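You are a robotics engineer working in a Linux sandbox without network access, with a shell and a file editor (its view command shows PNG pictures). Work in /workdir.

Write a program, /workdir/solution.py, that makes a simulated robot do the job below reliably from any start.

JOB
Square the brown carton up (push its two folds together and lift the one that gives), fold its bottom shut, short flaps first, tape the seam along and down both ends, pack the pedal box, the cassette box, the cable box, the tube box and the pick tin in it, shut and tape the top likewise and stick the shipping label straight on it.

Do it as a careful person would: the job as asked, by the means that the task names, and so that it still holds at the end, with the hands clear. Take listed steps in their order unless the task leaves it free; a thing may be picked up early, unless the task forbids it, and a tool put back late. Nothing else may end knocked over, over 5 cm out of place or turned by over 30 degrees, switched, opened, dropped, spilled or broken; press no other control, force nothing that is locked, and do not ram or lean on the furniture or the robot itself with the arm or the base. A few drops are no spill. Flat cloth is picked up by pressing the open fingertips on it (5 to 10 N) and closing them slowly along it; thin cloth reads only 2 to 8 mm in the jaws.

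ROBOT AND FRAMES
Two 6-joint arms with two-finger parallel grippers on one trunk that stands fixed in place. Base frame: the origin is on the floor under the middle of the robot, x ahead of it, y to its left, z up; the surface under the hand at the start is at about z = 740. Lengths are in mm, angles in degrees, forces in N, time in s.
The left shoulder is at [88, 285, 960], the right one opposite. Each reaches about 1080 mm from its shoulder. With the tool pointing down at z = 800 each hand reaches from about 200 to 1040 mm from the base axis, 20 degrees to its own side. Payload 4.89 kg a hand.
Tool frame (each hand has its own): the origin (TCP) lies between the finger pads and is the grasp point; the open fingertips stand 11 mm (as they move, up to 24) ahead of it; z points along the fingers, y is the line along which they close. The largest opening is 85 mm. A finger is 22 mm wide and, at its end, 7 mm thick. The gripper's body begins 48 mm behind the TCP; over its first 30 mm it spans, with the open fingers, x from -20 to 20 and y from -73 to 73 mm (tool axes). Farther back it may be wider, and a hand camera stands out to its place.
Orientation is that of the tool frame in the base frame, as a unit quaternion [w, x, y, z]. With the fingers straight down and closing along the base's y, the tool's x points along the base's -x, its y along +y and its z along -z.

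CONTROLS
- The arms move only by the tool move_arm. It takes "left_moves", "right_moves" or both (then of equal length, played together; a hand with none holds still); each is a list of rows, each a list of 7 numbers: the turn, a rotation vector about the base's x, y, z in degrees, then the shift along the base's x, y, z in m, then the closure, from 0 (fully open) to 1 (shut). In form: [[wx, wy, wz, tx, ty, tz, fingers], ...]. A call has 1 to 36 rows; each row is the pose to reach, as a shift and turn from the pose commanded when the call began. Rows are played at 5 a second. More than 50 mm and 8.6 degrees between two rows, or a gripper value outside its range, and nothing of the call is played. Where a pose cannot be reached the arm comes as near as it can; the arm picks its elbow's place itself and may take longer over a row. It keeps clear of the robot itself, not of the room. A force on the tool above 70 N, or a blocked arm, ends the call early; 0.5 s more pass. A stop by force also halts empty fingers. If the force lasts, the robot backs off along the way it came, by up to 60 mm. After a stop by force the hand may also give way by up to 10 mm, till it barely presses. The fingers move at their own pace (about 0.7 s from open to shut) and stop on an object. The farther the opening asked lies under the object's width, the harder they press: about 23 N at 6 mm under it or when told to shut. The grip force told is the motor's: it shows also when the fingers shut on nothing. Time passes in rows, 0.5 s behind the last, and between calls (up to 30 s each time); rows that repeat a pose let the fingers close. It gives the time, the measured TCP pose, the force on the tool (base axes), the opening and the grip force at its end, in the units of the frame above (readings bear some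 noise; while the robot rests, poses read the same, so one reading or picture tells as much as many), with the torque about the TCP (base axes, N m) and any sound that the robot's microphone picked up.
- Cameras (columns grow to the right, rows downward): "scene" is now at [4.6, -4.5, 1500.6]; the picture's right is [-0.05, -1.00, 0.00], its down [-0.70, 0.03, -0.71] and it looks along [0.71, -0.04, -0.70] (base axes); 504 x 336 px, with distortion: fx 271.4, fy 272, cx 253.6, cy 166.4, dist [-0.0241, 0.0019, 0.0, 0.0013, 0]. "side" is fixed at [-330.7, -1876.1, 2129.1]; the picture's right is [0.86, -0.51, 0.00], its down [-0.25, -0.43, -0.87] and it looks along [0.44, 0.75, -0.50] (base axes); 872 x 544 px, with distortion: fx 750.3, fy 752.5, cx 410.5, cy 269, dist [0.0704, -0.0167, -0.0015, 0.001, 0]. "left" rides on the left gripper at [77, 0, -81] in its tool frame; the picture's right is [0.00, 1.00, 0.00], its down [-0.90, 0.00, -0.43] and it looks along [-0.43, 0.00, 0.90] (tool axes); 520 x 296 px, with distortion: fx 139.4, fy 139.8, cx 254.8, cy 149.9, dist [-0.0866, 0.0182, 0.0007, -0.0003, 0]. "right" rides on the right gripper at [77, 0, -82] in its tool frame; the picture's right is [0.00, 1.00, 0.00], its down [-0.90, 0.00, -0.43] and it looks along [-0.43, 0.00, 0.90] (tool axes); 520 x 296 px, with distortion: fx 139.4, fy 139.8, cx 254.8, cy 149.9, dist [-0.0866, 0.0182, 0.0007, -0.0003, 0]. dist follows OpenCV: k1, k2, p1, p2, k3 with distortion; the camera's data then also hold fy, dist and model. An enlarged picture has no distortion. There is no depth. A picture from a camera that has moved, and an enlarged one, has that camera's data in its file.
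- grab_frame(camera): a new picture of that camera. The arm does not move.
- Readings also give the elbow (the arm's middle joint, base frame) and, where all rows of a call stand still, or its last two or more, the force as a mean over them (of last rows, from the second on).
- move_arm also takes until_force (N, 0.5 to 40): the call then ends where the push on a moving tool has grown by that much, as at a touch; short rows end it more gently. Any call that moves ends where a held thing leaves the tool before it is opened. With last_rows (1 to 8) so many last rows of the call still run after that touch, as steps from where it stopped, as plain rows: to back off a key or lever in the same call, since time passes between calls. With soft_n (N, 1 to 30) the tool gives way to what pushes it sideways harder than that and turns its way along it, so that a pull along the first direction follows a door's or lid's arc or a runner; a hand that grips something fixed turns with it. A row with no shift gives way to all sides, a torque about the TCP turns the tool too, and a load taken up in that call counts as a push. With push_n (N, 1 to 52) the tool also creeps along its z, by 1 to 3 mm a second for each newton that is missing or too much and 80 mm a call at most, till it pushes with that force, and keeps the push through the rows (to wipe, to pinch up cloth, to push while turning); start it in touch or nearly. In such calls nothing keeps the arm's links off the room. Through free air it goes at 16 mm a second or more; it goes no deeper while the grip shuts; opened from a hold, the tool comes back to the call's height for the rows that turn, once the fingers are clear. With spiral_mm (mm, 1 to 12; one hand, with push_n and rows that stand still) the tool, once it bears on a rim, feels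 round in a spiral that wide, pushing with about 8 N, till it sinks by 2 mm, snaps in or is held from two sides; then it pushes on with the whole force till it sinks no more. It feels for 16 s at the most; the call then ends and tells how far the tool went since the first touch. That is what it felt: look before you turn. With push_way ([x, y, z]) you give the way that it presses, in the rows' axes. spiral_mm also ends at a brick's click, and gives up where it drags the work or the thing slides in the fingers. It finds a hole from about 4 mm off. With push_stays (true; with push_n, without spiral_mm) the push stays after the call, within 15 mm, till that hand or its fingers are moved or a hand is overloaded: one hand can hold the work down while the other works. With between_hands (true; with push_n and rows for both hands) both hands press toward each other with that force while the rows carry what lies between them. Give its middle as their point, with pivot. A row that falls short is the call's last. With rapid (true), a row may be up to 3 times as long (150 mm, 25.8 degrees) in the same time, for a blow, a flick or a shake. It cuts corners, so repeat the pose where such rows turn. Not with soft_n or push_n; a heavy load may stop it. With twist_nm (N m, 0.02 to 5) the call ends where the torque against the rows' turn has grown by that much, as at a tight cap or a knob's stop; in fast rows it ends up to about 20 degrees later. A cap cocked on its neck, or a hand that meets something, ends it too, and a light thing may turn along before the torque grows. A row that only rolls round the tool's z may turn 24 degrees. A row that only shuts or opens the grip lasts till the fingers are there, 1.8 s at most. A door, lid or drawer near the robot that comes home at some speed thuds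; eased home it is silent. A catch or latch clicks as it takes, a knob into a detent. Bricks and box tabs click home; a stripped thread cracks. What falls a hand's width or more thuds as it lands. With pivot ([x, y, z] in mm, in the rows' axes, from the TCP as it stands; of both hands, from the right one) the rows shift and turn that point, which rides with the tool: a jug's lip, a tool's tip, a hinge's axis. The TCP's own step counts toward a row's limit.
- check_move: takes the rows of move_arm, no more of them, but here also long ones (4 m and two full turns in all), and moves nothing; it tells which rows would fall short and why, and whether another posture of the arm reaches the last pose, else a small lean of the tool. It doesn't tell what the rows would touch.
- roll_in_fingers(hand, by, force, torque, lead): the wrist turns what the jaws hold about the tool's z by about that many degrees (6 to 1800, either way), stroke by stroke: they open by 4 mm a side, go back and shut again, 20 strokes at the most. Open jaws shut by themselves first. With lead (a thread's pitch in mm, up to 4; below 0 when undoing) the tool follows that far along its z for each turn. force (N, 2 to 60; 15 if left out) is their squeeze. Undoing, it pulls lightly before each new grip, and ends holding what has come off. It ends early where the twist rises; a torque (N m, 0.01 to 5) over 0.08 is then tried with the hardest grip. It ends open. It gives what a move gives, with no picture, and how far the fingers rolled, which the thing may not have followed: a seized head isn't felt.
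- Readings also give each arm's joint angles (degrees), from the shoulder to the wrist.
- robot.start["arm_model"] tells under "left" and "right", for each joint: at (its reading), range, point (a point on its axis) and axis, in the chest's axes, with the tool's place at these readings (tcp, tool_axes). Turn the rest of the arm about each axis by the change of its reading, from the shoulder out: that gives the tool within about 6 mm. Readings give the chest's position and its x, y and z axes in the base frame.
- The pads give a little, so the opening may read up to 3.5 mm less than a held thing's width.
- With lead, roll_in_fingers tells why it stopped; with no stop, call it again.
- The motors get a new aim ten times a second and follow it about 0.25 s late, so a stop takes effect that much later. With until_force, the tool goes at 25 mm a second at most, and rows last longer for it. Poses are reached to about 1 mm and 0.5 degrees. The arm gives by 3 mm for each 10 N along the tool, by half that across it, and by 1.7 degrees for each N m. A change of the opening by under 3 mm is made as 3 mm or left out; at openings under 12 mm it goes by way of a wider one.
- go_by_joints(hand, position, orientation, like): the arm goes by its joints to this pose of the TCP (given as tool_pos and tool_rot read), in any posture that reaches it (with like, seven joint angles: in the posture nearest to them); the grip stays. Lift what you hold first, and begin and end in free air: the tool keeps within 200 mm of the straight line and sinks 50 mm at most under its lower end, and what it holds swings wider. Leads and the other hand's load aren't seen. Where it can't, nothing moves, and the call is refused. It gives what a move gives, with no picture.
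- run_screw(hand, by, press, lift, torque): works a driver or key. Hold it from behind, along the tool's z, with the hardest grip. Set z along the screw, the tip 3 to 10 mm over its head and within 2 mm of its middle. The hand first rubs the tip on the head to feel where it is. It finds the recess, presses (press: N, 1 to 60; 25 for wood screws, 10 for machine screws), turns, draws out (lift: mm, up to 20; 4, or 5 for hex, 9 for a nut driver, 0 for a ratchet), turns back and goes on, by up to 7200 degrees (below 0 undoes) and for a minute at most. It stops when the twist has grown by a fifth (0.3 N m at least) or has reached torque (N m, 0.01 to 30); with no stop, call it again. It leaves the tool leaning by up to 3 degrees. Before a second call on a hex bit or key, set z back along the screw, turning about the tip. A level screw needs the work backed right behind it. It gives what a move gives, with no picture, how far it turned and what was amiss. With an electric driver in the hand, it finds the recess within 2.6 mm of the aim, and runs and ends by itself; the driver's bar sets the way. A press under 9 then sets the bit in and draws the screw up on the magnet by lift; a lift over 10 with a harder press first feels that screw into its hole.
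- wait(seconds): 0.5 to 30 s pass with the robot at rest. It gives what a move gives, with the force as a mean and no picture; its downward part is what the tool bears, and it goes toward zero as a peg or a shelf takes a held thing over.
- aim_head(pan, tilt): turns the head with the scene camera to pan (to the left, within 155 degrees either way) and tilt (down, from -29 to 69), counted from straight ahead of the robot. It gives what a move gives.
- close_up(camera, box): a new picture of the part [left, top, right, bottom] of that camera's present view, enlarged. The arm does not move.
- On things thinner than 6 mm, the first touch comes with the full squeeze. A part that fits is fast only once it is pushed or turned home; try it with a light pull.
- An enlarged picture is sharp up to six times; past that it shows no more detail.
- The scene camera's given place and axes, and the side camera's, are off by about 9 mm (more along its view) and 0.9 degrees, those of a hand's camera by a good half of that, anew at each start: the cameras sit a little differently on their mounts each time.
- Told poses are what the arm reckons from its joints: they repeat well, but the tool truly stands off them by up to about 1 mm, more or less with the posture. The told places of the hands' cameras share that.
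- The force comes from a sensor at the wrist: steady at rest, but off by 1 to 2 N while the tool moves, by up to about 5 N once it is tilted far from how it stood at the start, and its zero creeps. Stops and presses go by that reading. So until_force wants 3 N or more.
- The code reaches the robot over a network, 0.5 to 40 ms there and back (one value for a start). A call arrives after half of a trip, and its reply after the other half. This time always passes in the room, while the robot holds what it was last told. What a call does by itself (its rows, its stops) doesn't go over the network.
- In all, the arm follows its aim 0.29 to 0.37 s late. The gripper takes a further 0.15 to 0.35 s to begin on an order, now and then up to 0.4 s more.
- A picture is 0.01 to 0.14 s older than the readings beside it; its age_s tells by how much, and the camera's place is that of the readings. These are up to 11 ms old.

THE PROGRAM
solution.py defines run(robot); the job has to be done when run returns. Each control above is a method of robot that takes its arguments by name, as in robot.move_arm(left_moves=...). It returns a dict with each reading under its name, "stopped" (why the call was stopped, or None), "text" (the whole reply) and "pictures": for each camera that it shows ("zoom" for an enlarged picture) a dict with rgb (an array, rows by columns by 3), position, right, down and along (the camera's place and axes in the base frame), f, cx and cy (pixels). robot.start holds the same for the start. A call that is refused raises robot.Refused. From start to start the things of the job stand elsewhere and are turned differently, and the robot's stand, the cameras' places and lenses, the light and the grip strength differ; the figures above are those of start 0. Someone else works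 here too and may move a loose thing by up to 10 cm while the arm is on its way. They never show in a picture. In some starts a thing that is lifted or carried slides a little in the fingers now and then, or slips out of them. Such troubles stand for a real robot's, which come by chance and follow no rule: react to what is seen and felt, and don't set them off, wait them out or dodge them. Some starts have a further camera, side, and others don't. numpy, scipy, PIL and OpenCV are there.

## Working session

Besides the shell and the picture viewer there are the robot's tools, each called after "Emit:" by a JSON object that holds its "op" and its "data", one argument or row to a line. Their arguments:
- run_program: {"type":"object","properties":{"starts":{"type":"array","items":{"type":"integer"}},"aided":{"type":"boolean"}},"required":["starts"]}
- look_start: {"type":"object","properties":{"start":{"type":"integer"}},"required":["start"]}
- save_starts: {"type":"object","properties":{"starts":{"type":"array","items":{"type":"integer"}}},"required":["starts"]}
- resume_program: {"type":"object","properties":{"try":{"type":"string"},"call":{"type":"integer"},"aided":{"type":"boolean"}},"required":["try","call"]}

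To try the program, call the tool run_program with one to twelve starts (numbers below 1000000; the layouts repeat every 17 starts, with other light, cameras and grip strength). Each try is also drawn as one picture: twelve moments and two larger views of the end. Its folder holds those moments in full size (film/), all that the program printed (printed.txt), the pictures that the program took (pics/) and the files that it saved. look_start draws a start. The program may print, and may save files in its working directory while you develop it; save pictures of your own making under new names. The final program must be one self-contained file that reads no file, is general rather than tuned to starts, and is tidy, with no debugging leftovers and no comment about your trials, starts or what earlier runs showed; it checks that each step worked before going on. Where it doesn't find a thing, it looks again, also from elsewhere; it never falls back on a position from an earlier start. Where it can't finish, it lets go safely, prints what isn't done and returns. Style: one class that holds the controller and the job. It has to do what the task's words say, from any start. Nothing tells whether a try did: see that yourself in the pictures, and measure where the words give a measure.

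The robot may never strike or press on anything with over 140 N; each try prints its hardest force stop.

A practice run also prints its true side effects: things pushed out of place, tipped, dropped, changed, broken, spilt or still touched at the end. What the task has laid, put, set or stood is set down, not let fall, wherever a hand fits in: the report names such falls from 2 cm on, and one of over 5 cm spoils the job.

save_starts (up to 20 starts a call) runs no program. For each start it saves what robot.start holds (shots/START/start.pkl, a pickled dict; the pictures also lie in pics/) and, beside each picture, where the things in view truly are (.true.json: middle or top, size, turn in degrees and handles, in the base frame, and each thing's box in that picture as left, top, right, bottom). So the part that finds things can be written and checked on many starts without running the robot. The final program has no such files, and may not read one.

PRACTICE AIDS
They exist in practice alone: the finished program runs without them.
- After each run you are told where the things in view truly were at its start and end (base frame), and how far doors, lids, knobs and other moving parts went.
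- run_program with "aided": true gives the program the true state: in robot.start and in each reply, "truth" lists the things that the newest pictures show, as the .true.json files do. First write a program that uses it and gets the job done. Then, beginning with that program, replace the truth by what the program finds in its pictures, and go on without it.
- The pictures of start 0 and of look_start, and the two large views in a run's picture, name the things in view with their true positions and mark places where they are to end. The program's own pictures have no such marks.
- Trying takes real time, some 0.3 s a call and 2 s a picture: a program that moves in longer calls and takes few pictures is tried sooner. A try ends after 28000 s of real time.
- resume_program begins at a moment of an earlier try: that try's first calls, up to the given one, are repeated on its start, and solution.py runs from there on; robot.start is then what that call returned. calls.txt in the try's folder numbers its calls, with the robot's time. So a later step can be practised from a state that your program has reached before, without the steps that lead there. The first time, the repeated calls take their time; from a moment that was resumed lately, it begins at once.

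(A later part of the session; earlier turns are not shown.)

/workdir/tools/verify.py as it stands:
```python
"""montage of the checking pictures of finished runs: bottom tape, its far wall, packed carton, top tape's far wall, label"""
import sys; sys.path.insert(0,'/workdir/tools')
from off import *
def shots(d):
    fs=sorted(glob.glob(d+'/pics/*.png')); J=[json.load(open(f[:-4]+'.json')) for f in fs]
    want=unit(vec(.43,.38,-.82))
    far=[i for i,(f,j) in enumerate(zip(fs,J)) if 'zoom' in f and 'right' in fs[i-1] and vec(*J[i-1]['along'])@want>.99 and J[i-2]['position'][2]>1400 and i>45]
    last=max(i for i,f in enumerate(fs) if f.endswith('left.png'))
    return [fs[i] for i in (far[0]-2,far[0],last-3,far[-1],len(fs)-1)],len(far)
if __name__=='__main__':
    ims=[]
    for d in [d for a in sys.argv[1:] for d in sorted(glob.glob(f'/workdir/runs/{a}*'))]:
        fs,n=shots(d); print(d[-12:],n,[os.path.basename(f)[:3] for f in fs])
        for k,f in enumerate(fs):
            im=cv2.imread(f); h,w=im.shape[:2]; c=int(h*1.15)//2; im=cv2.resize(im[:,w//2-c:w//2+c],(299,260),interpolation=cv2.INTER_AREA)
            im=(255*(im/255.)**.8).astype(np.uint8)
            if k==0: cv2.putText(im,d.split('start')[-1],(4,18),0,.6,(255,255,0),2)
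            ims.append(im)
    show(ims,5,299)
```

Emit:
{"op": "run_program", "data": {
  "starts": [154,155,156,157,158,159,160,161,162,163,164,165]
}}

```text
start 154: the program ran to its end; ended at 884 s after 551 calls; force stops 0; side effects: none; picture: runs/135_start154/film.png
truly, at the start (base frame, mm): brown carton middle [791.0, 60.0, 742.0], turned -48.0 degrees; pedal box middle [873.0, 433.0, 764.0], turned -88.0 degrees; brown carton inside top [758.0, 30.0, 818.0], turned -48.0 degrees; cassette box middle [783.0, 434.0, 780.0], turned -93.0 degrees; cable box middle [688.0, 445.0, 759.0], turned -87.0 degrees; tube box middle [842.0, 322.0, 762.0], turned -3.0 degrees; pick tin middle [702.0, 330.0, 755.0], turned 3.0 degrees; shipping label middle [843.0, -477.0, 815.0], turned -79.0 degrees; white order tray middle [778.0, 394.0, 746.0], turned -91.0 degrees; brown carton left bottom flap middle [704.0, 29.0, 748.0], turned to 0.0 degrees (shut 90.0, open 0.0); brown carton front bottom flap middle [725.0, 1.0, 742.0], turned to 0.0 degrees (shut 90.0, open 0.0); brown carton back bottom flap middle [825.0, -111.0, 751.0], turned to 0.0 degrees (shut 90.0, open 0.0); brown carton left wall middle [768.0, 86.0, 748.0], turned to 2.0 degrees (shut 90.0, open 0.0); red tape gun middle [754.0, -297.0, 769.0], turned 0.0 degrees; brown carton back wall middle [891.0, -52.0, 751.0], turned to 178.0 degrees (shut 90.0, open 0.0); brown carton left top flap middle [831.0, 143.0, 748.0], turned to 0.0 degrees (shut 90.0, open 0.0)
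truly, at the end (base frame, mm): brown carton middle [758.0, 49.0, 792.0], turned -41.0 degrees; pedal box middle [667.0, 33.0, 767.0], turned 50.0 degrees; brown carton inside top [708.0, -9.0, 748.0], turned -41.0 degrees; cassette box middle [773.0, -61.0, 783.0], turned -131.0 degrees; cable box middle [667.0, 31.0, 802.0], turned -131.0 degrees; tube box middle [732.0, -26.0, 764.0], turned 51.0 degrees; pick tin middle [730.0, -20.0, 792.0], turned 51.0 degrees; shipping label middle [683.0, -32.0, 845.0], turned 49.0 degrees; label feeder middle [841.0, -478.0, 777.0], turned -80.0 degrees; white order tray middle [778.0, 394.0, 746.0], turned -91.0 degrees; red tape gun middle [754.0, -295.0, 769.0], turned 1.0 degrees
truly, parts that move: brown carton left bottom flap turns from 90 (shut) to 0 (open) degrees: 0 at the start, 0 to 100.2 on the way, 89.7 at the end; brown carton front bottom flap turns from 90 (shut) to 0 (open) degrees: 0 at the start, 0 to 90.3 on the way, 90 at the end; brown carton back bottom flap turns from 90 (shut) to 0 (open) degrees: 0 at the start, 0 to 90.3 on the way, 90 at the end; brown carton left wall turns from 90 (shut) to 0 (open) degrees: 2 at the start, 2 to 95.7 on the way, 87.6 at the end; brown carton back wall turns from 90 (shut) to 0 (open) degrees: 178 at the start, 84.3 to 178 on the way, 92.4 at the end; brown carton left top flap turns from 90 (shut) to 0 (open) degrees: 0 at the start, 0 to 99 on the way, 89.9 at the end; brown carton front top flap turns from 90 (shut) to 0 (open) degrees: 0 at the start, 0 to 90.3 on the way, 90.2 at the end; brown carton right bottom flap turns from 90 (shut) to 0 (open) degrees: -0 at the start, -0.1 to 98.7 on the way, 89.7 at the end
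Trying again: the fingers do not get round the cable box.
The carton is packed, taped and labelled.

start 155: the program ran to its end; ended at 755 s after 470 calls; force stops 0; side effects: none; picture: runs/135_start155/film.png
truly, at the start (base frame, mm): brown carton middle [759.0, 91.0, 742.0], turned -72.0 degrees; pedal box middle [907.0, 403.0, 764.0], turned -99.0 degrees; brown carton inside top [716.0, 77.0, 818.0], turned -72.0 degrees; cassette box middle [819.0, 421.0, 780.0], turned -104.0 degrees; cable box middle [728.0, 450.0, 759.0], turned -98.0 degrees; tube box middle [855.0, 299.0, 762.0], turned -14.0 degrees; pick tin middle [719.0, 335.0, 755.0], turned -8.0 degrees; shipping label middle [805.0, -429.0, 815.0], turned -99.0 degrees; brown carton back bottom flap middle [722.0, -79.0, 751.0], turned to 0.0 degrees (shut 90.0, open 0.0); brown carton front bottom flap middle [674.0, 63.0, 742.0], turned to 0.0 degrees (shut 90.0, open 0.0); brown carton left bottom flap middle [667.0, 98.0, 748.0], turned to 0.0 degrees (shut 90.0, open 0.0); brown carton back wall middle [806.0, -51.0, 751.0], turned to 178.0 degrees (shut 90.0, open 0.0); brown carton left wall middle [748.0, 124.0, 748.0], turned to 2.0 degrees (shut 90.0, open 0.0); red tape gun middle [786.0, -229.0, 769.0], turned -11.0 degrees; white order tray middle [806.0, 383.0, 746.0], turned -102.0 degrees
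truly, at the end (base frame, mm): brown carton middle [768.0, 52.0, 792.0], turned -43.0 degrees; pedal box middle [678.0, 41.0, 767.0], turned -133.0 degrees; brown carton inside top [715.0, -4.0, 748.0], turned -43.0 degrees; cassette box middle [782.0, -55.0, 783.0], turned -132.0 degrees; cable box middle [745.0, -12.0, 761.0], turned -132.0 degrees; tube box middle [675.0, 44.0, 805.0], turned 47.0 degrees; pick tin middle [742.0, -16.0, 787.0], turned 49.0 degrees; shipping label middle [685.0, -28.0, 845.0], turned 47.0 degrees; label feeder middle [804.0, -429.0, 777.0], turned -99.0 degrees; white order tray middle [806.0, 383.0, 746.0], turned -102.0 degrees
truly, parts that move: brown carton back bottom flap turns from 90 (shut) to 0 (open) degrees: 0 at the start, 0 to 90.3 on the way, 90 at the end; brown carton front bottom flap turns from 90 (shut) to 0 (open) degrees: 0 at the start, 0 to 90.3 on the way, 90 at the end; brown carton left bottom flap turns from 90 (shut) to 0 (open) degrees: 0 at the start, 0 to 98.2 on the way, 89.7 at the end; brown carton back wall turns from 90 (shut) to 0 (open) degrees: 178 at the start, 88.6 to 178 on the way, 92.5 at the end; brown carton left wall turns from 90 (shut) to 0 (open) degrees: 2 at the start, 2 to 91.4 on the way, 87.5 at the end; brown carton left top flap turns from 90 (shut) to 0 (open) degrees: 0 at the start, 0 to 98.6 on the way, 89.9 at the end; brown carton front top flap turns from 90 (shut) to 0 (open) degrees: 0 at the start, 0 to 90.3 on the way, 90.2 at the end; brown carton right bottom flap turns from 90 (shut) to 0 (open) degrees: -0 at the start, -0 to 98.1 on the way, 89.7 at the end
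The carton is packed, taped and labelled.

start 156: the program ran to its end; ended at 885 s after 532 calls; force stops 0; side effects: none; picture: runs/135_start156/film.png
truly, at the start (base frame, mm): brown carton middle [777.0, 44.0, 742.0], turned -92.0 degrees; pedal box middle [839.0, 334.0, 764.0], turned -88.0 degrees; brown carton inside top [732.0, 46.0, 818.0], turned -92.0 degrees; cassette box middle [749.0, 335.0, 780.0], turned -93.0 degrees; cable box middle [654.0, 346.0, 759.0], turned -87.0 degrees; tube box middle [808.0, 222.0, 762.0], turned -3.0 degrees; pick tin middle [668.0, 231.0, 755.0], turned 3.0 degrees; shipping label middle [872.0, -531.0, 815.0], turned -81.0 degrees; brown carton back bottom flap middle [682.0, -102.0, 751.0], turned to 0.0 degrees (shut 90.0, open 0.0); white order tray middle [744.0, 295.0, 746.0], turned -91.0 degrees; red tape gun middle [739.0, -324.0, 769.0], turned 14.0 degrees; brown carton back wall middle [771.0, -106.0, 751.0], turned to 178.0 degrees (shut 90.0, open 0.0); brown carton front bottom flap middle [688.0, 48.0, 742.0], turned to 0.0 degrees (shut 90.0, open 0.0); brown carton left bottom flap middle [693.0, 83.0, 748.0], turned to 0.0 degrees (shut 90.0, open 0.0); brown carton left wall middle [778.0, 79.0, 748.0], turned to 2.0 degrees (shut 90.0, open 0.0); brown carton back top flap middle [859.0, -109.0, 751.0], turned to 0.0 degrees (shut 90.0, open 0.0)
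truly, at the end (base frame, mm): brown carton middle [757.0, 43.0, 792.0], turned -42.0 degrees; pedal box middle [665.0, 28.0, 767.0], turned 48.0 degrees; brown carton inside top [706.0, -15.0, 748.0], turned -42.0 degrees; cassette box middle [772.0, -65.0, 783.0], turned -132.0 degrees; cable box middle [732.0, -23.0, 761.0], turned 49.0 degrees; tube box middle [660.0, 34.0, 805.0], turned 48.0 degrees; pick tin middle [731.0, -25.0, 787.0], turned 49.0 degrees; shipping label middle [678.0, -35.0, 845.0], turned 49.0 degrees; label feeder middle [872.0, -530.0, 777.0], turned -80.0 degrees; red tape gun middle [738.0, -320.0, 769.0], turned 14.0 degrees; white order tray middle [744.0, 295.0, 746.0], turned -91.0 degrees
truly, parts that move: brown carton back bottom flap turns from 90 (shut) to 0 (open) degrees: 0 at the start, 0 to 90.3 on the way, 90 at the end; brown carton back wall turns from 90 (shut) to 0 (open) degrees: 178 at the start, 88.7 to 178 on the way, 92.5 at the end; brown carton front bottom flap turns from 90 (shut) to 0 (open) degrees: 0 at the start, 0 to 90.3 on the way, 90 at the end; brown carton left bottom flap turns from 90 (shut) to 0 (open) degrees: 0 at the start, 0 to 98.8 on the way, 89.7 at the end; brown carton left wall turns from 90 (shut) to 0 (open) degrees: 2 at the start, 2 to 91.3 on the way, 87.5 at the end; brown carton back top flap turns from 90 (shut) to 0 (open) degrees: 0 at the start, -38.1 to 90.3 on the way, 90.1 at the end; brown carton left top flap turns from 90 (shut) to 0 (open) degrees: 0 at the start, 0 to 98 on the way, 89.8 at the end; brown carton front top flap turns from 90 (shut) to 0 (open) degrees: 0 at the start, 0 to 90.3 on the way, 90.2 at the end
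Trying again: the tube box is not in the fingers.
The carton is packed, taped and labelled.

start 157: the program ran to its end; ended at 854 s after 510 calls; force stops 0; side effects: none; picture: runs/135_start157/film.png
truly, at the start (base frame, mm): pedal box middle [507.0, 300.0, 764.0], turned 84.0 degrees; brown carton inside top [606.0, -119.0, 818.0], turned -19.0 degrees; cassette box middle [596.0, 286.0, 780.0], turned 79.0 degrees; cable box middle [688.0, 262.0, 759.0], turned 85.0 degrees; tube box middle [554.0, 406.0, 762.0], turned 169.0 degrees; pick tin middle [691.0, 378.0, 755.0], turned 175.0 degrees; shipping label middle [645.0, -586.0, 815.0], turned -71.0 degrees; red tape gun middle [652.0, -394.0, 769.0], turned -1.0 degrees; white order tray middle [607.0, 325.0, 746.0], turned 81.0 degrees; brown carton back bottom flap middle [733.0, -211.0, 751.0], turned to 0.0 degrees (shut 90.0, open 0.0); brown carton front bottom flap middle [591.0, -161.0, 742.0], turned to 0.0 degrees (shut 90.0, open 0.0); brown carton left bottom flap middle [559.0, -146.0, 748.0], turned to 0.0 degrees (shut 90.0, open 0.0); brown carton back wall middle [762.0, -127.0, 751.0], turned to 178.0 degrees (shut 90.0, open 0.0); brown carton left wall middle [587.0, -66.0, 748.0], turned to 2.0 degrees (shut 90.0, open 0.0); label feeder middle [648.0, -585.0, 777.0], turned -71.0 degrees; brown carton back top flap middle [791.0, -43.0, 751.0], turned to 0.0 degrees (shut 90.0, open 0.0)
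truly, at the end (base frame, mm): brown carton middle [758.0, 44.0, 792.0], turned -41.0 degrees; pedal box middle [666.0, 28.0, 767.0], turned 49.0 degrees; brown carton inside top [708.0, -14.0, 748.0], turned -41.0 degrees; cassette box middle [774.0, -65.0, 783.0], turned 49.0 degrees; cable box middle [731.0, -27.0, 761.0], turned 51.0 degrees; tube box middle [660.0, 29.0, 805.0], turned -130.0 degrees; pick tin middle [730.0, -24.0, 787.0], turned -130.0 degrees; shipping label middle [681.0, -38.0, 845.0], turned 50.0 degrees; label feeder middle [633.0, -590.0, 777.0], turned -71.0 degrees; red tape gun middle [649.0, -392.0, 769.0], turned -1.0 degrees; white order tray middle [607.0, 325.0, 746.0], turned 81.0 degrees
truly, parts that move: brown carton back bottom flap turns from 90 (shut) to 0 (open) degrees: 0 at the start, 0 to 90.3 on the way, 90 at the end; brown carton front bottom flap turns from 90 (shut) to 0 (open) degrees: 0 at the start, -0.1 to 90.3 on the way, 90 at the end; brown carton left bottom flap turns from 90 (shut) to 0 (open) degrees: 0 at the start, 0 to 99.4 on the way, 89.7 at the end; brown carton back wall turns from 90 (shut) to 0 (open) degrees: 178 at the start, 89 to 178 on the way, 91.7 at the end; brown carton left wall turns from 90 (shut) to 0 (open) degrees: 2 at the start, 2 to 91 on the way, 88.3 at the end; brown carton back top flap turns from 90 (shut) to 0 (open) degrees: 0 at the start, -38.2 to 90.3 on the way, 90.2 at the end; brown carton left top flap turns from 90 (shut) to 0 (open) degrees: 0 at the start, 0 to 98.9 on the way, 89.8 at the end; brown carton front top flap turns from 90 (shut) to 0 (open) degrees: 0 at the start, 0 to 90.3 on the way, 90.2 at the end
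The carton is packed, taped and labelled.

start 158: the program ran to its end; ended at 740 s after 457 calls; force stops 0; side effects: none; picture: runs/135_start158/film.png
truly, at the start (base frame, mm): brown carton middle [626.0, 8.0, 742.0], turned -80.0 degrees; pedal box middle [720.0, 401.0, 764.0], turned -78.0 degrees; brown carton inside top [582.0, 0.0, 818.0], turned -80.0 degrees; cassette box middle [631.0, 388.0, 780.0], turned -83.0 degrees; cable box middle [535.0, 383.0, 759.0], turned -77.0 degrees; tube box middle [707.0, 286.0, 762.0], turned 7.0 degrees; pick tin middle [568.0, 272.0, 755.0], turned 13.0 degrees; shipping label middle [686.0, -529.0, 815.0], turned -109.0 degrees; white order tray middle [632.0, 347.0, 746.0], turned -81.0 degrees; brown carton back bottom flap middle [566.0, -155.0, 751.0], turned to 0.0 degrees (shut 90.0, open 0.0); brown carton back wall middle [654.0, -139.0, 751.0], turned to 178.0 degrees (shut 90.0, open 0.0); brown carton left bottom flap middle [536.0, 27.0, 748.0], turned to 0.0 degrees (shut 90.0, open 0.0); brown carton left wall middle [620.0, 43.0, 748.0], turned to 2.0 degrees (shut 90.0, open 0.0); brown carton front bottom flap middle [539.0, -8.0, 742.0], turned to 0.0 degrees (shut 90.0, open 0.0); brown carton left top flap middle [703.0, 58.0, 748.0], turned to 0.0 degrees (shut 90.0, open 0.0); red tape gun middle [649.0, -335.0, 769.0], turned -14.0 degrees
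truly, at the end (base frame, mm): brown carton middle [758.0, 47.0, 792.0], turned -42.0 degrees; pedal box middle [668.0, 36.0, 767.0], turned 48.0 degrees; brown carton inside top [707.0, -10.0, 748.0], turned -42.0 degrees; cassette box middle [774.0, -58.0, 783.0], turned 48.0 degrees; cable box middle [728.0, -19.0, 761.0], turned 47.0 degrees; tube box middle [666.0, 37.0, 805.0], turned 48.0 degrees; pick tin middle [730.0, -21.0, 787.0], turned 48.0 degrees; shipping label middle [679.0, -32.0, 845.0], turned 48.0 degrees; label feeder middle [684.0, -529.0, 777.0], turned -109.0 degrees; red tape gun middle [651.0, -336.0, 769.0], turned -14.0 degrees; white order tray middle [632.0, 347.0, 746.0], turned -81.0 degrees
truly, parts that move: brown carton back bottom flap turns from 90 (shut) to 0 (open) degrees: 0 at the start, 0 to 90.3 on the way, 90 at the end; brown carton back wall turns from 90 (shut) to 0 (open) degrees: 178 at the start, 87.1 to 178 on the way, 92.4 at the end; brown carton left bottom flap turns from 90 (shut) to 0 (open) degrees: 0 at the start, 0 to 99.1 on the way, 89.7 at the end; brown carton left wall turns from 90 (shut) to 0 (open) degrees: 2 at the start, 2 to 92.9 on the way, 87.6 at the end; brown carton front bottom flap turns from 90 (shut) to 0 (open) degrees: 0 at the start, -0.2 to 90.3 on the way, 90 at the end; brown carton left top flap turns from 90 (shut) to 0 (open) degrees: 0 at the start, 0 to 99 on the way, 89.9 at the end; brown carton front top flap turns from 90 (shut) to 0 (open) degrees: 0 at the start, 0 to 90.3 on the way, 90.2 at the end; brown carton right bottom flap turns from 90 (shut) to 0 (open) degrees: -0 at the start, -0 to 97.8 on the way, 89.7 at the end
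The carton is packed, taped and labelled.

start 159: the program ran to its end; ended at 848 s after 540 calls; force stops 0; side effects: none; picture: runs/135_start159/film.png
truly, at the start (base frame, mm): pedal box middle [823.0, 439.0, 764.0], turned -84.0 degrees; brown carton inside top [602.0, 55.0, 818.0], turned -71.0 degrees; cassette box middle [733.0, 435.0, 780.0], turned -89.0 degrees; cable box middle [637.0, 440.0, 759.0], turned -83.0 degrees; tube box middle [798.0, 326.0, 762.0], turned 1.0 degrees; pick tin middle [658.0, 326.0, 755.0], turned 7.0 degrees; shipping label middle [697.0, -521.0, 815.0], turned -63.0 degrees; brown carton back bottom flap middle [608.0, -102.0, 751.0], turned to 0.0 degrees (shut 90.0, open 0.0); brown carton right bottom flap middle [623.0, -134.0, 744.0], turned to -0.0 degrees (shut 90.0, open 0.0); brown carton front bottom flap middle [560.0, 40.0, 742.0], turned to 0.0 degrees (shut 90.0, open 0.0); brown carton back wall middle [692.0, -73.0, 751.0], turned to 178.0 degrees (shut 90.0, open 0.0); brown carton left bottom flap middle [552.0, 75.0, 748.0], turned to 0.0 degrees (shut 90.0, open 0.0); brown carton left wall middle [633.0, 102.0, 748.0], turned to 2.0 degrees (shut 90.0, open 0.0); brown carton back top flap middle [776.0, -45.0, 751.0], turned to 0.0 degrees (shut 90.0, open 0.0); white order tray middle [730.0, 395.0, 746.0], turned -87.0 degrees; brown carton left top flap middle [713.0, 129.0, 748.0], turned to 0.0 degrees (shut 90.0, open 0.0)
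truly, at the end (base frame, mm): brown carton middle [761.0, 48.0, 792.0], turned -42.0 degrees; pedal box middle [670.0, 33.0, 767.0], turned 49.0 degrees; brown carton inside top [710.0, -9.0, 748.0], turned -42.0 degrees; cassette box middle [777.0, -60.0, 783.0], turned -132.0 degrees; cable box middle [738.0, -18.0, 761.0], turned 49.0 degrees; tube box middle [669.0, 38.0, 805.0], turned 48.0 degrees; pick tin middle [739.0, -20.0, 787.0], turned 49.0 degrees; shipping label middle [684.0, -32.0, 845.0], turned 49.0 degrees; label feeder middle [695.0, -521.0, 777.0], turned -62.0 degrees; white order tray middle [730.0, 395.0, 746.0], turned -87.0 degrees; red tape gun middle [683.0, -306.0, 769.0], turned 7.0 degrees
truly, parts that move: brown carton back bottom flap turns from 90 (shut) to 0 (open) degrees: 0 at the start, 0 to 90.3 on the way, 90 at the end; brown carton right bottom flap turns from 90 (shut) to 0 (open) degrees: -0 at the start, -0 to 98.7 on the way, 89.7 at the end; brown carton front bottom flap turns from 90 (shut) to 0 (open) degrees: 0 at the start, -0.5 to 90.3 on the way, 90 at the end; brown carton back wall turns from 90 (shut) to 0 (open) degrees: 178 at the start, 88.8 to 178 on the way, 92.5 at the end; brown carton left bottom flap turns from 90 (shut) to 0 (open) degrees: 0 at the start, 0 to 98.6 on the way, 89.7 at the end; brown carton left wall turns from 90 (shut) to 0 (open) degrees: 2 at the start, 2 to 91.2 on the way, 87.5 at the end; brown carton back top flap turns from 90 (shut) to 0 (open) degrees: 0 at the start, -38.5 to 90.3 on the way, 90.2 at the end; brown carton left top flap turns from 90 (shut) to 0 (open) degrees: 0 at the start, 0 to 98.1 on the way, 89.9 at the end
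Trying again: the cameras do not agree.
The carton is packed, taped and labelled.

start 160: the program ran to its end; ended at 903 s after 582 calls; force stops 0; side effects: none; picture: runs/135_start160/film.png
truly, at the start (base frame, mm): brown carton middle [688.0, 13.0, 742.0], turned -89.0 degrees; pedal box middle [796.0, 305.0, 764.0], turned -90.0 degrees; brown carton inside top [644.0, 12.0, 818.0], turned -89.0 degrees; cassette box middle [706.0, 309.0, 780.0], turned -95.0 degrees; cable box middle [612.0, 323.0, 759.0], turned -89.0 degrees; tube box middle [761.0, 194.0, 762.0], turned -5.0 degrees; pick tin middle [621.0, 208.0, 755.0], turned 1.0 degrees; shipping label middle [786.0, -491.0, 815.0], turned -91.0 degrees; red tape gun middle [668.0, -316.0, 769.0], turned -2.0 degrees; brown carton back wall middle [691.0, -137.0, 751.0], turned to 178.0 degrees (shut 90.0, open 0.0); brown carton back bottom flap middle [602.0, -139.0, 751.0], turned to 0.0 degrees (shut 90.0, open 0.0); brown carton back top flap middle [780.0, -135.0, 751.0], turned to 0.0 degrees (shut 90.0, open 0.0); label feeder middle [789.0, -491.0, 777.0], turned -91.0 degrees; brown carton front bottom flap middle [599.0, 11.0, 742.0], turned to 0.0 degrees (shut 90.0, open 0.0); brown carton front top flap middle [777.0, 14.0, 742.0], turned to 0.0 degrees (shut 90.0, open 0.0); brown carton left wall middle [687.0, 48.0, 748.0], turned to 2.0 degrees (shut 90.0, open 0.0)
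truly, at the end (base frame, mm): brown carton middle [755.0, 46.0, 792.0], turned -41.0 degrees; pedal box middle [664.0, 31.0, 767.0], turned -130.0 degrees; brown carton inside top [704.0, -12.0, 748.0], turned -41.0 degrees; cassette box middle [771.0, -65.0, 783.0], turned -131.0 degrees; cable box middle [665.0, 29.0, 802.0], turned -132.0 degrees; tube box middle [732.0, -33.0, 764.0], turned 50.0 degrees; pick tin middle [729.0, -25.0, 793.0], turned 52.0 degrees; shipping label middle [678.0, -36.0, 845.0], turned 48.0 degrees; label feeder middle [785.0, -491.0, 777.0], turned -91.0 degrees; red tape gun middle [667.0, -345.0, 769.0], turned -2.0 degrees; white order tray middle [699.0, 269.0, 746.0], turned -93.0 degrees
truly, parts that move: brown carton back wall turns from 90 (shut) to 0 (open) degrees: 178 at the start, 87.2 to 178 on the way, 92.4 at the end; brown carton back bottom flap turns from 90 (shut) to 0 (open) degrees: 0 at the start, 0 to 90.3 on the way, 90 at the end; brown carton back top flap turns from 90 (shut) to 0 (open) degrees: 0 at the start, -38 to 90.3 on the way, 90.2 at the end; brown carton front bottom flap turns from 90 (shut) to 0 (open) degrees: 0 at the start, -0.5 to 90.3 on the way, 90 at the end; brown carton front top flap turns from 90 (shut) to 0 (open) degrees: 0 at the start, 0 to 90.3 on the way, 90.2 at the end; brown carton left wall turns from 90 (shut) to 0 (open) degrees: 2 at the start, 2 to 92.8 on the way, 87.6 at the end; brown carton left bottom flap turns from 90 (shut) to 0 (open) degrees: 0 at the start, 0 to 98.5 on the way, 89.7 at the end; brown carton left top flap turns from 90 (shut) to 0 (open) degrees: 0 at the start, 0 to 98.5 on the way, 89.9 at the end
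Trying again: the fingers do not get round the cable box.
The carton is packed, taped and labelled.

start 161: the program ran to its end; ended at 895 s after 550 calls; force stops 0; side effects: none; picture: runs/135_start161/film.png
truly, at the start (base frame, mm): pedal box middle [934.0, 326.0, 764.0], turned -105.0 degrees; brown carton inside top [761.0, -47.0, 818.0], turned 9.0 degrees; cassette box middle [848.0, 353.0, 780.0], turned -110.0 degrees; cable box middle [761.0, 392.0, 759.0], turned -104.0 degrees; tube box middle [871.0, 228.0, 762.0], turned -20.0 degrees; pick tin middle [740.0, 278.0, 755.0], turned -14.0 degrees; shipping label middle [787.0, -559.0, 815.0], turned -115.0 degrees; brown carton left top flap middle [706.0, 76.0, 748.0], turned to 0.0 degrees (shut 90.0, open 0.0); brown carton left bottom flap middle [732.0, -92.0, 748.0], turned to 0.0 degrees (shut 90.0, open 0.0); white order tray middle [831.0, 317.0, 746.0], turned -108.0 degrees; brown carton front top flap middle [740.0, 85.0, 742.0], turned to 0.0 degrees (shut 90.0, open 0.0); brown carton front bottom flap middle [767.0, -90.0, 742.0], turned to 0.0 degrees (shut 90.0, open 0.0); brown carton left wall middle [719.0, -8.0, 748.0], turned to 2.0 degrees (shut 90.0, open 0.0); red tape gun middle [784.0, -366.0, 769.0], turned -8.0 degrees
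truly, at the end (base frame, mm): brown carton middle [768.0, 44.0, 792.0], turned -42.0 degrees; pedal box middle [676.0, 30.0, 767.0], turned -132.0 degrees; brown carton inside top [717.0, -13.0, 748.0], turned -42.0 degrees; cassette box middle [781.0, -66.0, 783.0], turned -132.0 degrees; cable box middle [742.0, -22.0, 761.0], turned -132.0 degrees; tube box middle [673.0, 36.0, 805.0], turned 48.0 degrees; pick tin middle [740.0, -24.0, 787.0], turned 49.0 degrees; shipping label middle [687.0, -32.0, 845.0], turned 48.0 degrees; label feeder middle [784.0, -557.0, 777.0], turned -114.0 degrees; red tape gun middle [785.0, -363.0, 769.0], turned -8.0 degrees
truly, parts that move: brown carton left top flap turns from 90 (shut) to 0 (open) degrees: 0 at the start, 0 to 97.8 on the way, 89.9 at the end; brown carton left bottom flap turns from 90 (shut) to 0 (open) degrees: 0 at the start, 0 to 98.9 on the way, 89.7 at the end; brown carton front top flap turns from 90 (shut) to 0 (open) degrees: 0 at the start, -0.2 to 90.3 on the way, 90.2 at the end; brown carton front bottom flap turns from 90 (shut) to 0 (open) degrees: 0 at the start, -1.1 to 90.3 on the way, 90 at the end; brown carton left wall turns from 90 (shut) to 0 (open) degrees: 2 at the start, 2 to 91.1 on the way, 87.7 at the end; brown carton back top flap turns from 90 (shut) to 0 (open) degrees: 0 at the start, -37.8 to 90.3 on the way, 90.2 at the end; brown carton back wall turns from 90 (shut) to 0 (open) degrees: 178 at the start, 88.9 to 178 on the way, 92.3 at the end; brown carton right top flap turns from 90 (shut) to 0 (open) degrees: -0 at the start, -0 to 97 on the way, 89.9 at the end
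Trying again: the pick tin is not in the fingers.
The carton is packed, taped and labelled.

start 162: the program ran to its end; ended at 745 s after 466 calls; force stops 0; side effects: none; picture: runs/135_start162/film.png
truly, at the start (base frame, mm): brown carton middle [781.0, 174.0, 742.0], turned -97.0 degrees; pedal box middle [681.0, 445.0, 764.0], turned 91.0 degrees; brown carton inside top [737.0, 179.0, 818.0], turned -97.0 degrees; cassette box middle [771.0, 442.0, 780.0], turned 86.0 degrees; cable box middle [865.0, 428.0, 759.0], turned 92.0 degrees; tube box middle [715.0, 556.0, 762.0], turned 176.0 degrees; pick tin middle [855.0, 543.0, 755.0], turned -178.0 degrees; shipping label middle [838.0, -374.0, 815.0], turned -67.0 degrees; brown carton right bottom flap middle [674.0, 1.0, 744.0], turned to -0.0 degrees (shut 90.0, open 0.0); brown carton back bottom flap middle [674.0, 36.0, 751.0], turned to 0.0 degrees (shut 90.0, open 0.0); brown carton back wall middle [762.0, 25.0, 751.0], turned to 178.0 degrees (shut 90.0, open 0.0); brown carton front bottom flap middle [693.0, 185.0, 742.0], turned to 0.0 degrees (shut 90.0, open 0.0); white order tray middle [777.0, 482.0, 746.0], turned 88.0 degrees; red tape gun middle [786.0, -184.0, 769.0], turned -6.0 degrees; brown carton left bottom flap middle [701.0, 219.0, 748.0], turned to 0.0 degrees (shut 90.0, open 0.0); brown carton back top flap middle [851.0, 14.0, 751.0], turned to 0.0 degrees (shut 90.0, open 0.0)
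truly, at the end (base frame, mm): brown carton middle [770.0, 70.0, 792.0], turned -41.0 degrees; pedal box middle [680.0, 59.0, 767.0], turned -131.0 degrees; brown carton inside top [719.0, 12.0, 748.0], turned -41.0 degrees; cassette box middle [787.0, -39.0, 783.0], turned 48.0 degrees; cable box middle [750.0, 4.0, 761.0], turned -131.0 degrees; tube box middle [677.0, 61.0, 805.0], turned -132.0 degrees; pick tin middle [748.0, 0.0, 787.0], turned -132.0 degrees; shipping label middle [692.0, -11.0, 845.0], turned 49.0 degrees; white order tray middle [777.0, 481.0, 746.0], turned 88.0 degrees; label feeder middle [837.0, -374.0, 777.0], turned -67.0 degrees
truly, parts that move: brown carton right bottom flap turns from 90 (shut) to 0 (open) degrees: -0 at the start, -0 to 98.6 on the way, 89.7 at the end; brown carton back bottom flap turns from 90 (shut) to 0 (open) degrees: 0 at the start, 0 to 90.3 on the way, 90 at the end; brown carton back wall turns from 90 (shut) to 0 (open) degrees: 178 at the start, 88.6 to 178 on the way, 92.4 at the end; brown carton front bottom flap turns from 90 (shut) to 0 (open) degrees: 0 at the start, -0.1 to 90.3 on the way, 90 at the end; brown carton left bottom flap turns from 90 (shut) to 0 (open) degrees: 0 at the start, 0 to 99.3 on the way, 89.7 at the end; brown carton back top flap turns from 90 (shut) to 0 (open) degrees: 0 at the start, -38 to 90.3 on the way, 90.2 at the end; brown carton left wall turns from 90 (shut) to 0 (open) degrees: 2 at the start, 2 to 91.4 on the way, 87.6 at the end; brown carton left top flap turns from 90 (shut) to 0 (open) degrees: 0 at the start, 0 to 98.2 on the way, 89.8 at the end
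The carton is packed, taped and labelled.

start 163: the program ran to its end; ended at 811 s after 504 calls; force stops 0; side effects: none; picture: runs/135_start163/film.png
truly, at the start (base frame, mm): pedal box middle [840.0, 415.0, 764.0], turned -89.0 degrees; brown carton inside top [676.0, 97.0, 818.0], turned -70.0 degrees; cassette box middle [750.0, 418.0, 780.0], turned -94.0 degrees; cable box middle [656.0, 432.0, 759.0], turned -88.0 degrees; tube box middle [806.0, 304.0, 762.0], turned -4.0 degrees; pick tin middle [667.0, 316.0, 755.0], turned 2.0 degrees; shipping label middle [764.0, -434.0, 815.0], turned -76.0 degrees; brown carton back bottom flap middle [685.0, -59.0, 751.0], turned to 0.0 degrees (shut 90.0, open 0.0); brown carton right bottom flap middle [701.0, -90.0, 744.0], turned to -0.0 degrees (shut 90.0, open 0.0); white order tray middle [744.0, 378.0, 746.0], turned -92.0 degrees; red tape gun middle [754.0, -241.0, 769.0], turned 1.0 degrees; brown carton back wall middle [769.0, -29.0, 751.0], turned to 178.0 degrees (shut 90.0, open 0.0); brown carton front bottom flap middle [635.0, 82.0, 742.0], turned to 0.0 degrees (shut 90.0, open 0.0); brown carton left bottom flap middle [626.0, 117.0, 748.0], turned to 0.0 degrees (shut 90.0, open 0.0); brown carton back top flap middle [852.0, 1.0, 751.0], turned to 0.0 degrees (shut 90.0, open 0.0); brown carton right top flap middle [861.0, -33.0, 744.0], turned to -0.0 degrees (shut 90.0, open 0.0)
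truly, at the end (base frame, mm): brown carton middle [753.0, 56.0, 792.0], turned -41.0 degrees; pedal box middle [661.0, 39.0, 767.0], turned 49.0 degrees; brown carton inside top [702.0, -2.0, 748.0], turned -41.0 degrees; cassette box middle [768.0, -55.0, 783.0], turned -131.0 degrees; cable box middle [729.0, -12.0, 761.0], turned 50.0 degrees; tube box middle [656.0, 42.0, 805.0], turned 49.0 degrees; pick tin middle [726.0, -17.0, 787.0], turned 50.0 degrees; shipping label middle [674.0, -26.0, 845.0], turned 49.0 degrees; label feeder middle [761.0, -434.0, 777.0], turned -75.0 degrees; white order tray middle [744.0, 378.0, 746.0], turned -92.0 degrees
truly, parts that move: brown carton back bottom flap turns from 90 (shut) to 0 (open) degrees: 0 at the start, 0 to 90.3 on the way, 90 at the end; brown carton right bottom flap turns from 90 (shut) to 0 (open) degrees: -0 at the start, -0 to 98.3 on the way, 89.7 at the end; brown carton back wall turns from 90 (shut) to 0 (open) degrees: 178 at the start, 88.6 to 178 on the way, 92.5 at the end; brown carton front bottom flap turns from 90 (shut) to 0 (open) degrees: 0 at the start, -0.2 to 90.3 on the way, 90 at the end; brown carton left bottom flap turns from 90 (shut) to 0 (open) degrees: 0 at the start, 0 to 98.7 on the way, 89.7 at the end; brown carton back top flap turns from 90 (shut) to 0 (open) degrees: 0 at the start, -38.2 to 90.3 on the way, 90.2 at the end; brown carton right top flap turns from 90 (shut) to 0 (open) degrees: -0 at the start, -0 to 97.8 on the way, 89.9 at the end; brown carton left top flap turns from 90 (shut) to 0 (open) degrees: 0 at the start, 0 to 98.1 on the way, 89.9 at the end
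The carton is packed, taped and labelled.

start 164: the program ran to its end; ended at 839 s after 517 calls; force stops 0; side effects: none; picture: runs/135_start164/film.png
truly, at the start (base frame, mm): brown carton middle [759.0, -5.0, 742.0], turned -62.0 degrees; pedal box middle [713.0, 258.0, 764.0], turned 94.0 degrees; brown carton inside top [720.0, -25.0, 818.0], turned -62.0 degrees; cassette box middle [803.0, 259.0, 780.0], turned 89.0 degrees; cable box middle [898.0, 250.0, 759.0], turned 95.0 degrees; tube box middle [742.0, 370.0, 762.0], turned 179.0 degrees; pick tin middle [882.0, 364.0, 755.0], turned -175.0 degrees; shipping label middle [916.0, -549.0, 815.0], turned -75.0 degrees; brown carton left bottom flap middle [668.0, -13.0, 748.0], turned to 0.0 degrees (shut 90.0, open 0.0); brown carton front bottom flap middle [681.0, -46.0, 742.0], turned to 0.0 degrees (shut 90.0, open 0.0); brown carton back bottom flap middle [751.0, -179.0, 751.0], turned to 0.0 degrees (shut 90.0, open 0.0); brown carton right bottom flap middle [771.0, -208.0, 744.0], turned to -0.0 degrees (shut 90.0, open 0.0); brown carton left wall middle [743.0, 27.0, 748.0], turned to 2.0 degrees (shut 90.0, open 0.0); brown carton back wall middle [830.0, -137.0, 751.0], turned to 178.0 degrees (shut 90.0, open 0.0); brown carton right wall middle [846.0, -168.0, 744.0], turned to 2.0 degrees (shut 90.0, open 0.0)
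truly, at the end (base frame, mm): brown carton middle [767.0, 71.0, 792.0], turned -40.0 degrees; pedal box middle [676.0, 54.0, 767.0], turned -130.0 degrees; brown carton inside top [718.0, 12.0, 748.0], turned -40.0 degrees; cassette box middle [785.0, -35.0, 783.0], turned -130.0 degrees; cable box middle [745.0, 7.0, 761.0], turned -129.0 degrees; tube box middle [676.0, 58.0, 805.0], turned -130.0 degrees; pick tin middle [743.0, 2.0, 787.0], turned -129.0 degrees; shipping label middle [690.0, -12.0, 845.0], turned 51.0 degrees; red tape gun middle [789.0, -368.0, 769.0], turned 4.0 degrees; label feeder middle [915.0, -550.0, 777.0], turned -75.0 degrees
truly, parts that move: brown carton left bottom flap turns from 90 (shut) to 0 (open) degrees: 0 at the start, 0 to 98.8 on the way, 89.7 at the end; brown carton front bottom flap turns from 90 (shut) to 0 (open) degrees: 0 at the start, -0.5 to 90.3 on the way, 90 at the end; brown carton back bottom flap turns from 90 (shut) to 0 (open) degrees: 0 at the start, 0 to 90.3 on the way, 90 at the end; brown carton right bottom flap turns from 90 (shut) to 0 (open) degrees: -0 at the start, -0 to 97.9 on the way, 89.7 at the end; brown carton left wall turns from 90 (shut) to 0 (open) degrees: 2 at the start, 2 to 90.9 on the way, 89.1 at the end; brown carton back wall turns from 90 (shut) to 0 (open) degrees: 178 at the start, 89.1 to 178 on the way, 90.9 at the end; brown carton right wall turns from 90 (shut) to 0 (open) degrees: 2 at the start, 2 to 90.9 on the way, 89.1 at the end; brown carton left top flap turns from 90 (shut) to 0 (open) degrees: 0 at the start, 0 to 98.5 on the way, 89.9 at the end
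The carton is packed, taped and labelled.

start 165: the program ran to its end; ended at 831 s after 502 calls; force stops 0; side effects: none; picture: runs/135_start165/film.png
truly, at the start (base frame, mm): pedal box middle [871.0, 372.0, 764.0], turned -87.0 degrees; brown carton inside top [720.0, 40.0, 818.0], turned -68.0 degrees; cassette box middle [781.0, 371.0, 780.0], turned -92.0 degrees; cable box middle [686.0, 381.0, 759.0], turned -86.0 degrees; tube box middle [842.0, 260.0, 762.0], turned -2.0 degrees; pick tin middle [702.0, 266.0, 755.0], turned 4.0 degrees; shipping label middle [812.0, -489.0, 815.0], turned -110.0 degrees; brown carton back bottom flap middle [734.0, -116.0, 751.0], turned to 0.0 degrees (shut 90.0, open 0.0); brown carton front bottom flap middle [679.0, 23.0, 742.0], turned to 0.0 degrees (shut 90.0, open 0.0); brown carton left bottom flap middle [670.0, 58.0, 748.0], turned to 0.0 degrees (shut 90.0, open 0.0); white order tray middle [776.0, 331.0, 746.0], turned -90.0 degrees; brown carton back wall middle [816.0, -83.0, 751.0], turned to 178.0 degrees (shut 90.0, open 0.0); red tape gun middle [767.0, -276.0, 769.0], turned 6.0 degrees; brown carton right wall middle [829.0, -116.0, 744.0], turned to 2.0 degrees (shut 90.0, open 0.0); brown carton left wall middle [749.0, 89.0, 748.0], turned to 2.0 degrees (shut 90.0, open 0.0); brown carton back top flap middle [899.0, -51.0, 751.0], turned to 0.0 degrees (shut 90.0, open 0.0)
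truly, at the end (base frame, mm): brown carton middle [766.0, 68.0, 792.0], turned -41.0 degrees; pedal box middle [672.0, 51.0, 767.0], turned 50.0 degrees; brown carton inside top [716.0, 10.0, 748.0], turned -41.0 degrees; cassette box middle [780.0, -41.0, 783.0], turned -130.0 degrees; cable box middle [740.0, 0.0, 761.0], turned 50.0 degrees; tube box middle [671.0, 56.0, 805.0], turned 49.0 degrees; pick tin middle [740.0, -3.0, 787.0], turned 50.0 degrees; shipping label middle [685.0, -13.0, 845.0], turned 49.0 degrees; label feeder middle [809.0, -488.0, 777.0], turned -110.0 degrees; white order tray middle [776.0, 331.0, 746.0], turned -90.0 degrees; red tape gun middle [766.0, -298.0, 769.0], turned 7.0 degrees
truly, parts that move: brown carton back bottom flap turns from 90 (shut) to 0 (open) degrees: 0 at the start, 0 to 90.3 on the way, 90 at the end; brown carton front bottom flap turns from 90 (shut) to 0 (open) degrees: 0 at the start, -0.4 to 90.3 on the way, 90 at the end; brown carton left bottom flap turns from 90 (shut) to 0 (open) degrees: 0 at the start, 0 to 98.6 on the way, 89.7 at the end; brown carton back wall turns from 90 (shut) to 0 (open) degrees: 178 at the start, 89.1 to 178 on the way, 92.3 at the end; brown carton right wall turns from 90 (shut) to 0 (open) degrees: 2 at the start, 2 to 90.9 on the way, 87.7 at the end; brown carton left wall turns from 90 (shut) to 0 (open) degrees: 2 at the start, 2 to 90.9 on the way, 87.7 at the end; brown carton back top flap turns from 90 (shut) to 0 (open) degrees: 0 at the start, -38.2 to 90.3 on the way, 90.2 at the end; brown carton left top flap turns from 90 (shut) to 0 (open) degrees: 0 at the start, 0 to 98.3 on the way, 89.9 at the end
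The carton is packed, taped and labelled.
```

```bash
cd /workdir; python3 tools/verify.py '135_start15' && cp tmp/m.png tmp/m1.png && python3 tools/verify.py '135_start16' && cp tmp/m.png tmp/m2.png; md5sum solution.py runs/135_start154/solution.py
```

```text
135_start154 2 ['224', '228', '462', '555', '604']
135_start155 2 ['215', '219', '396', '480', '520']
135_start156 2 ['215', '218', '444', '537', '586']
135_start157 2 ['224', '227', '417', '512', '562']
135_start158 2 ['199', '202', '380', '465', '506']
135_start159 2 ['256', '259', '449', '541', '590']
135_start160 2 ['256', '259', '492', '585', '634']
135_start161 2 ['221', '224', '454', '549', '602']
135_start162 2 ['202', '205', '391', '475', '515']
135_start163 2 ['224', '227', '414', '506', '555']
135_start164 2 ['230', '233', '428', '522', '570']
135_start165 2 ['212', '215', '406', '498', '552']
b19c5cba381ccaaadf71dab6433c4c7b  solution.py
b19c5cba381ccaaadf71dab6433c4c7b  runs/135_start154/solution.py
```

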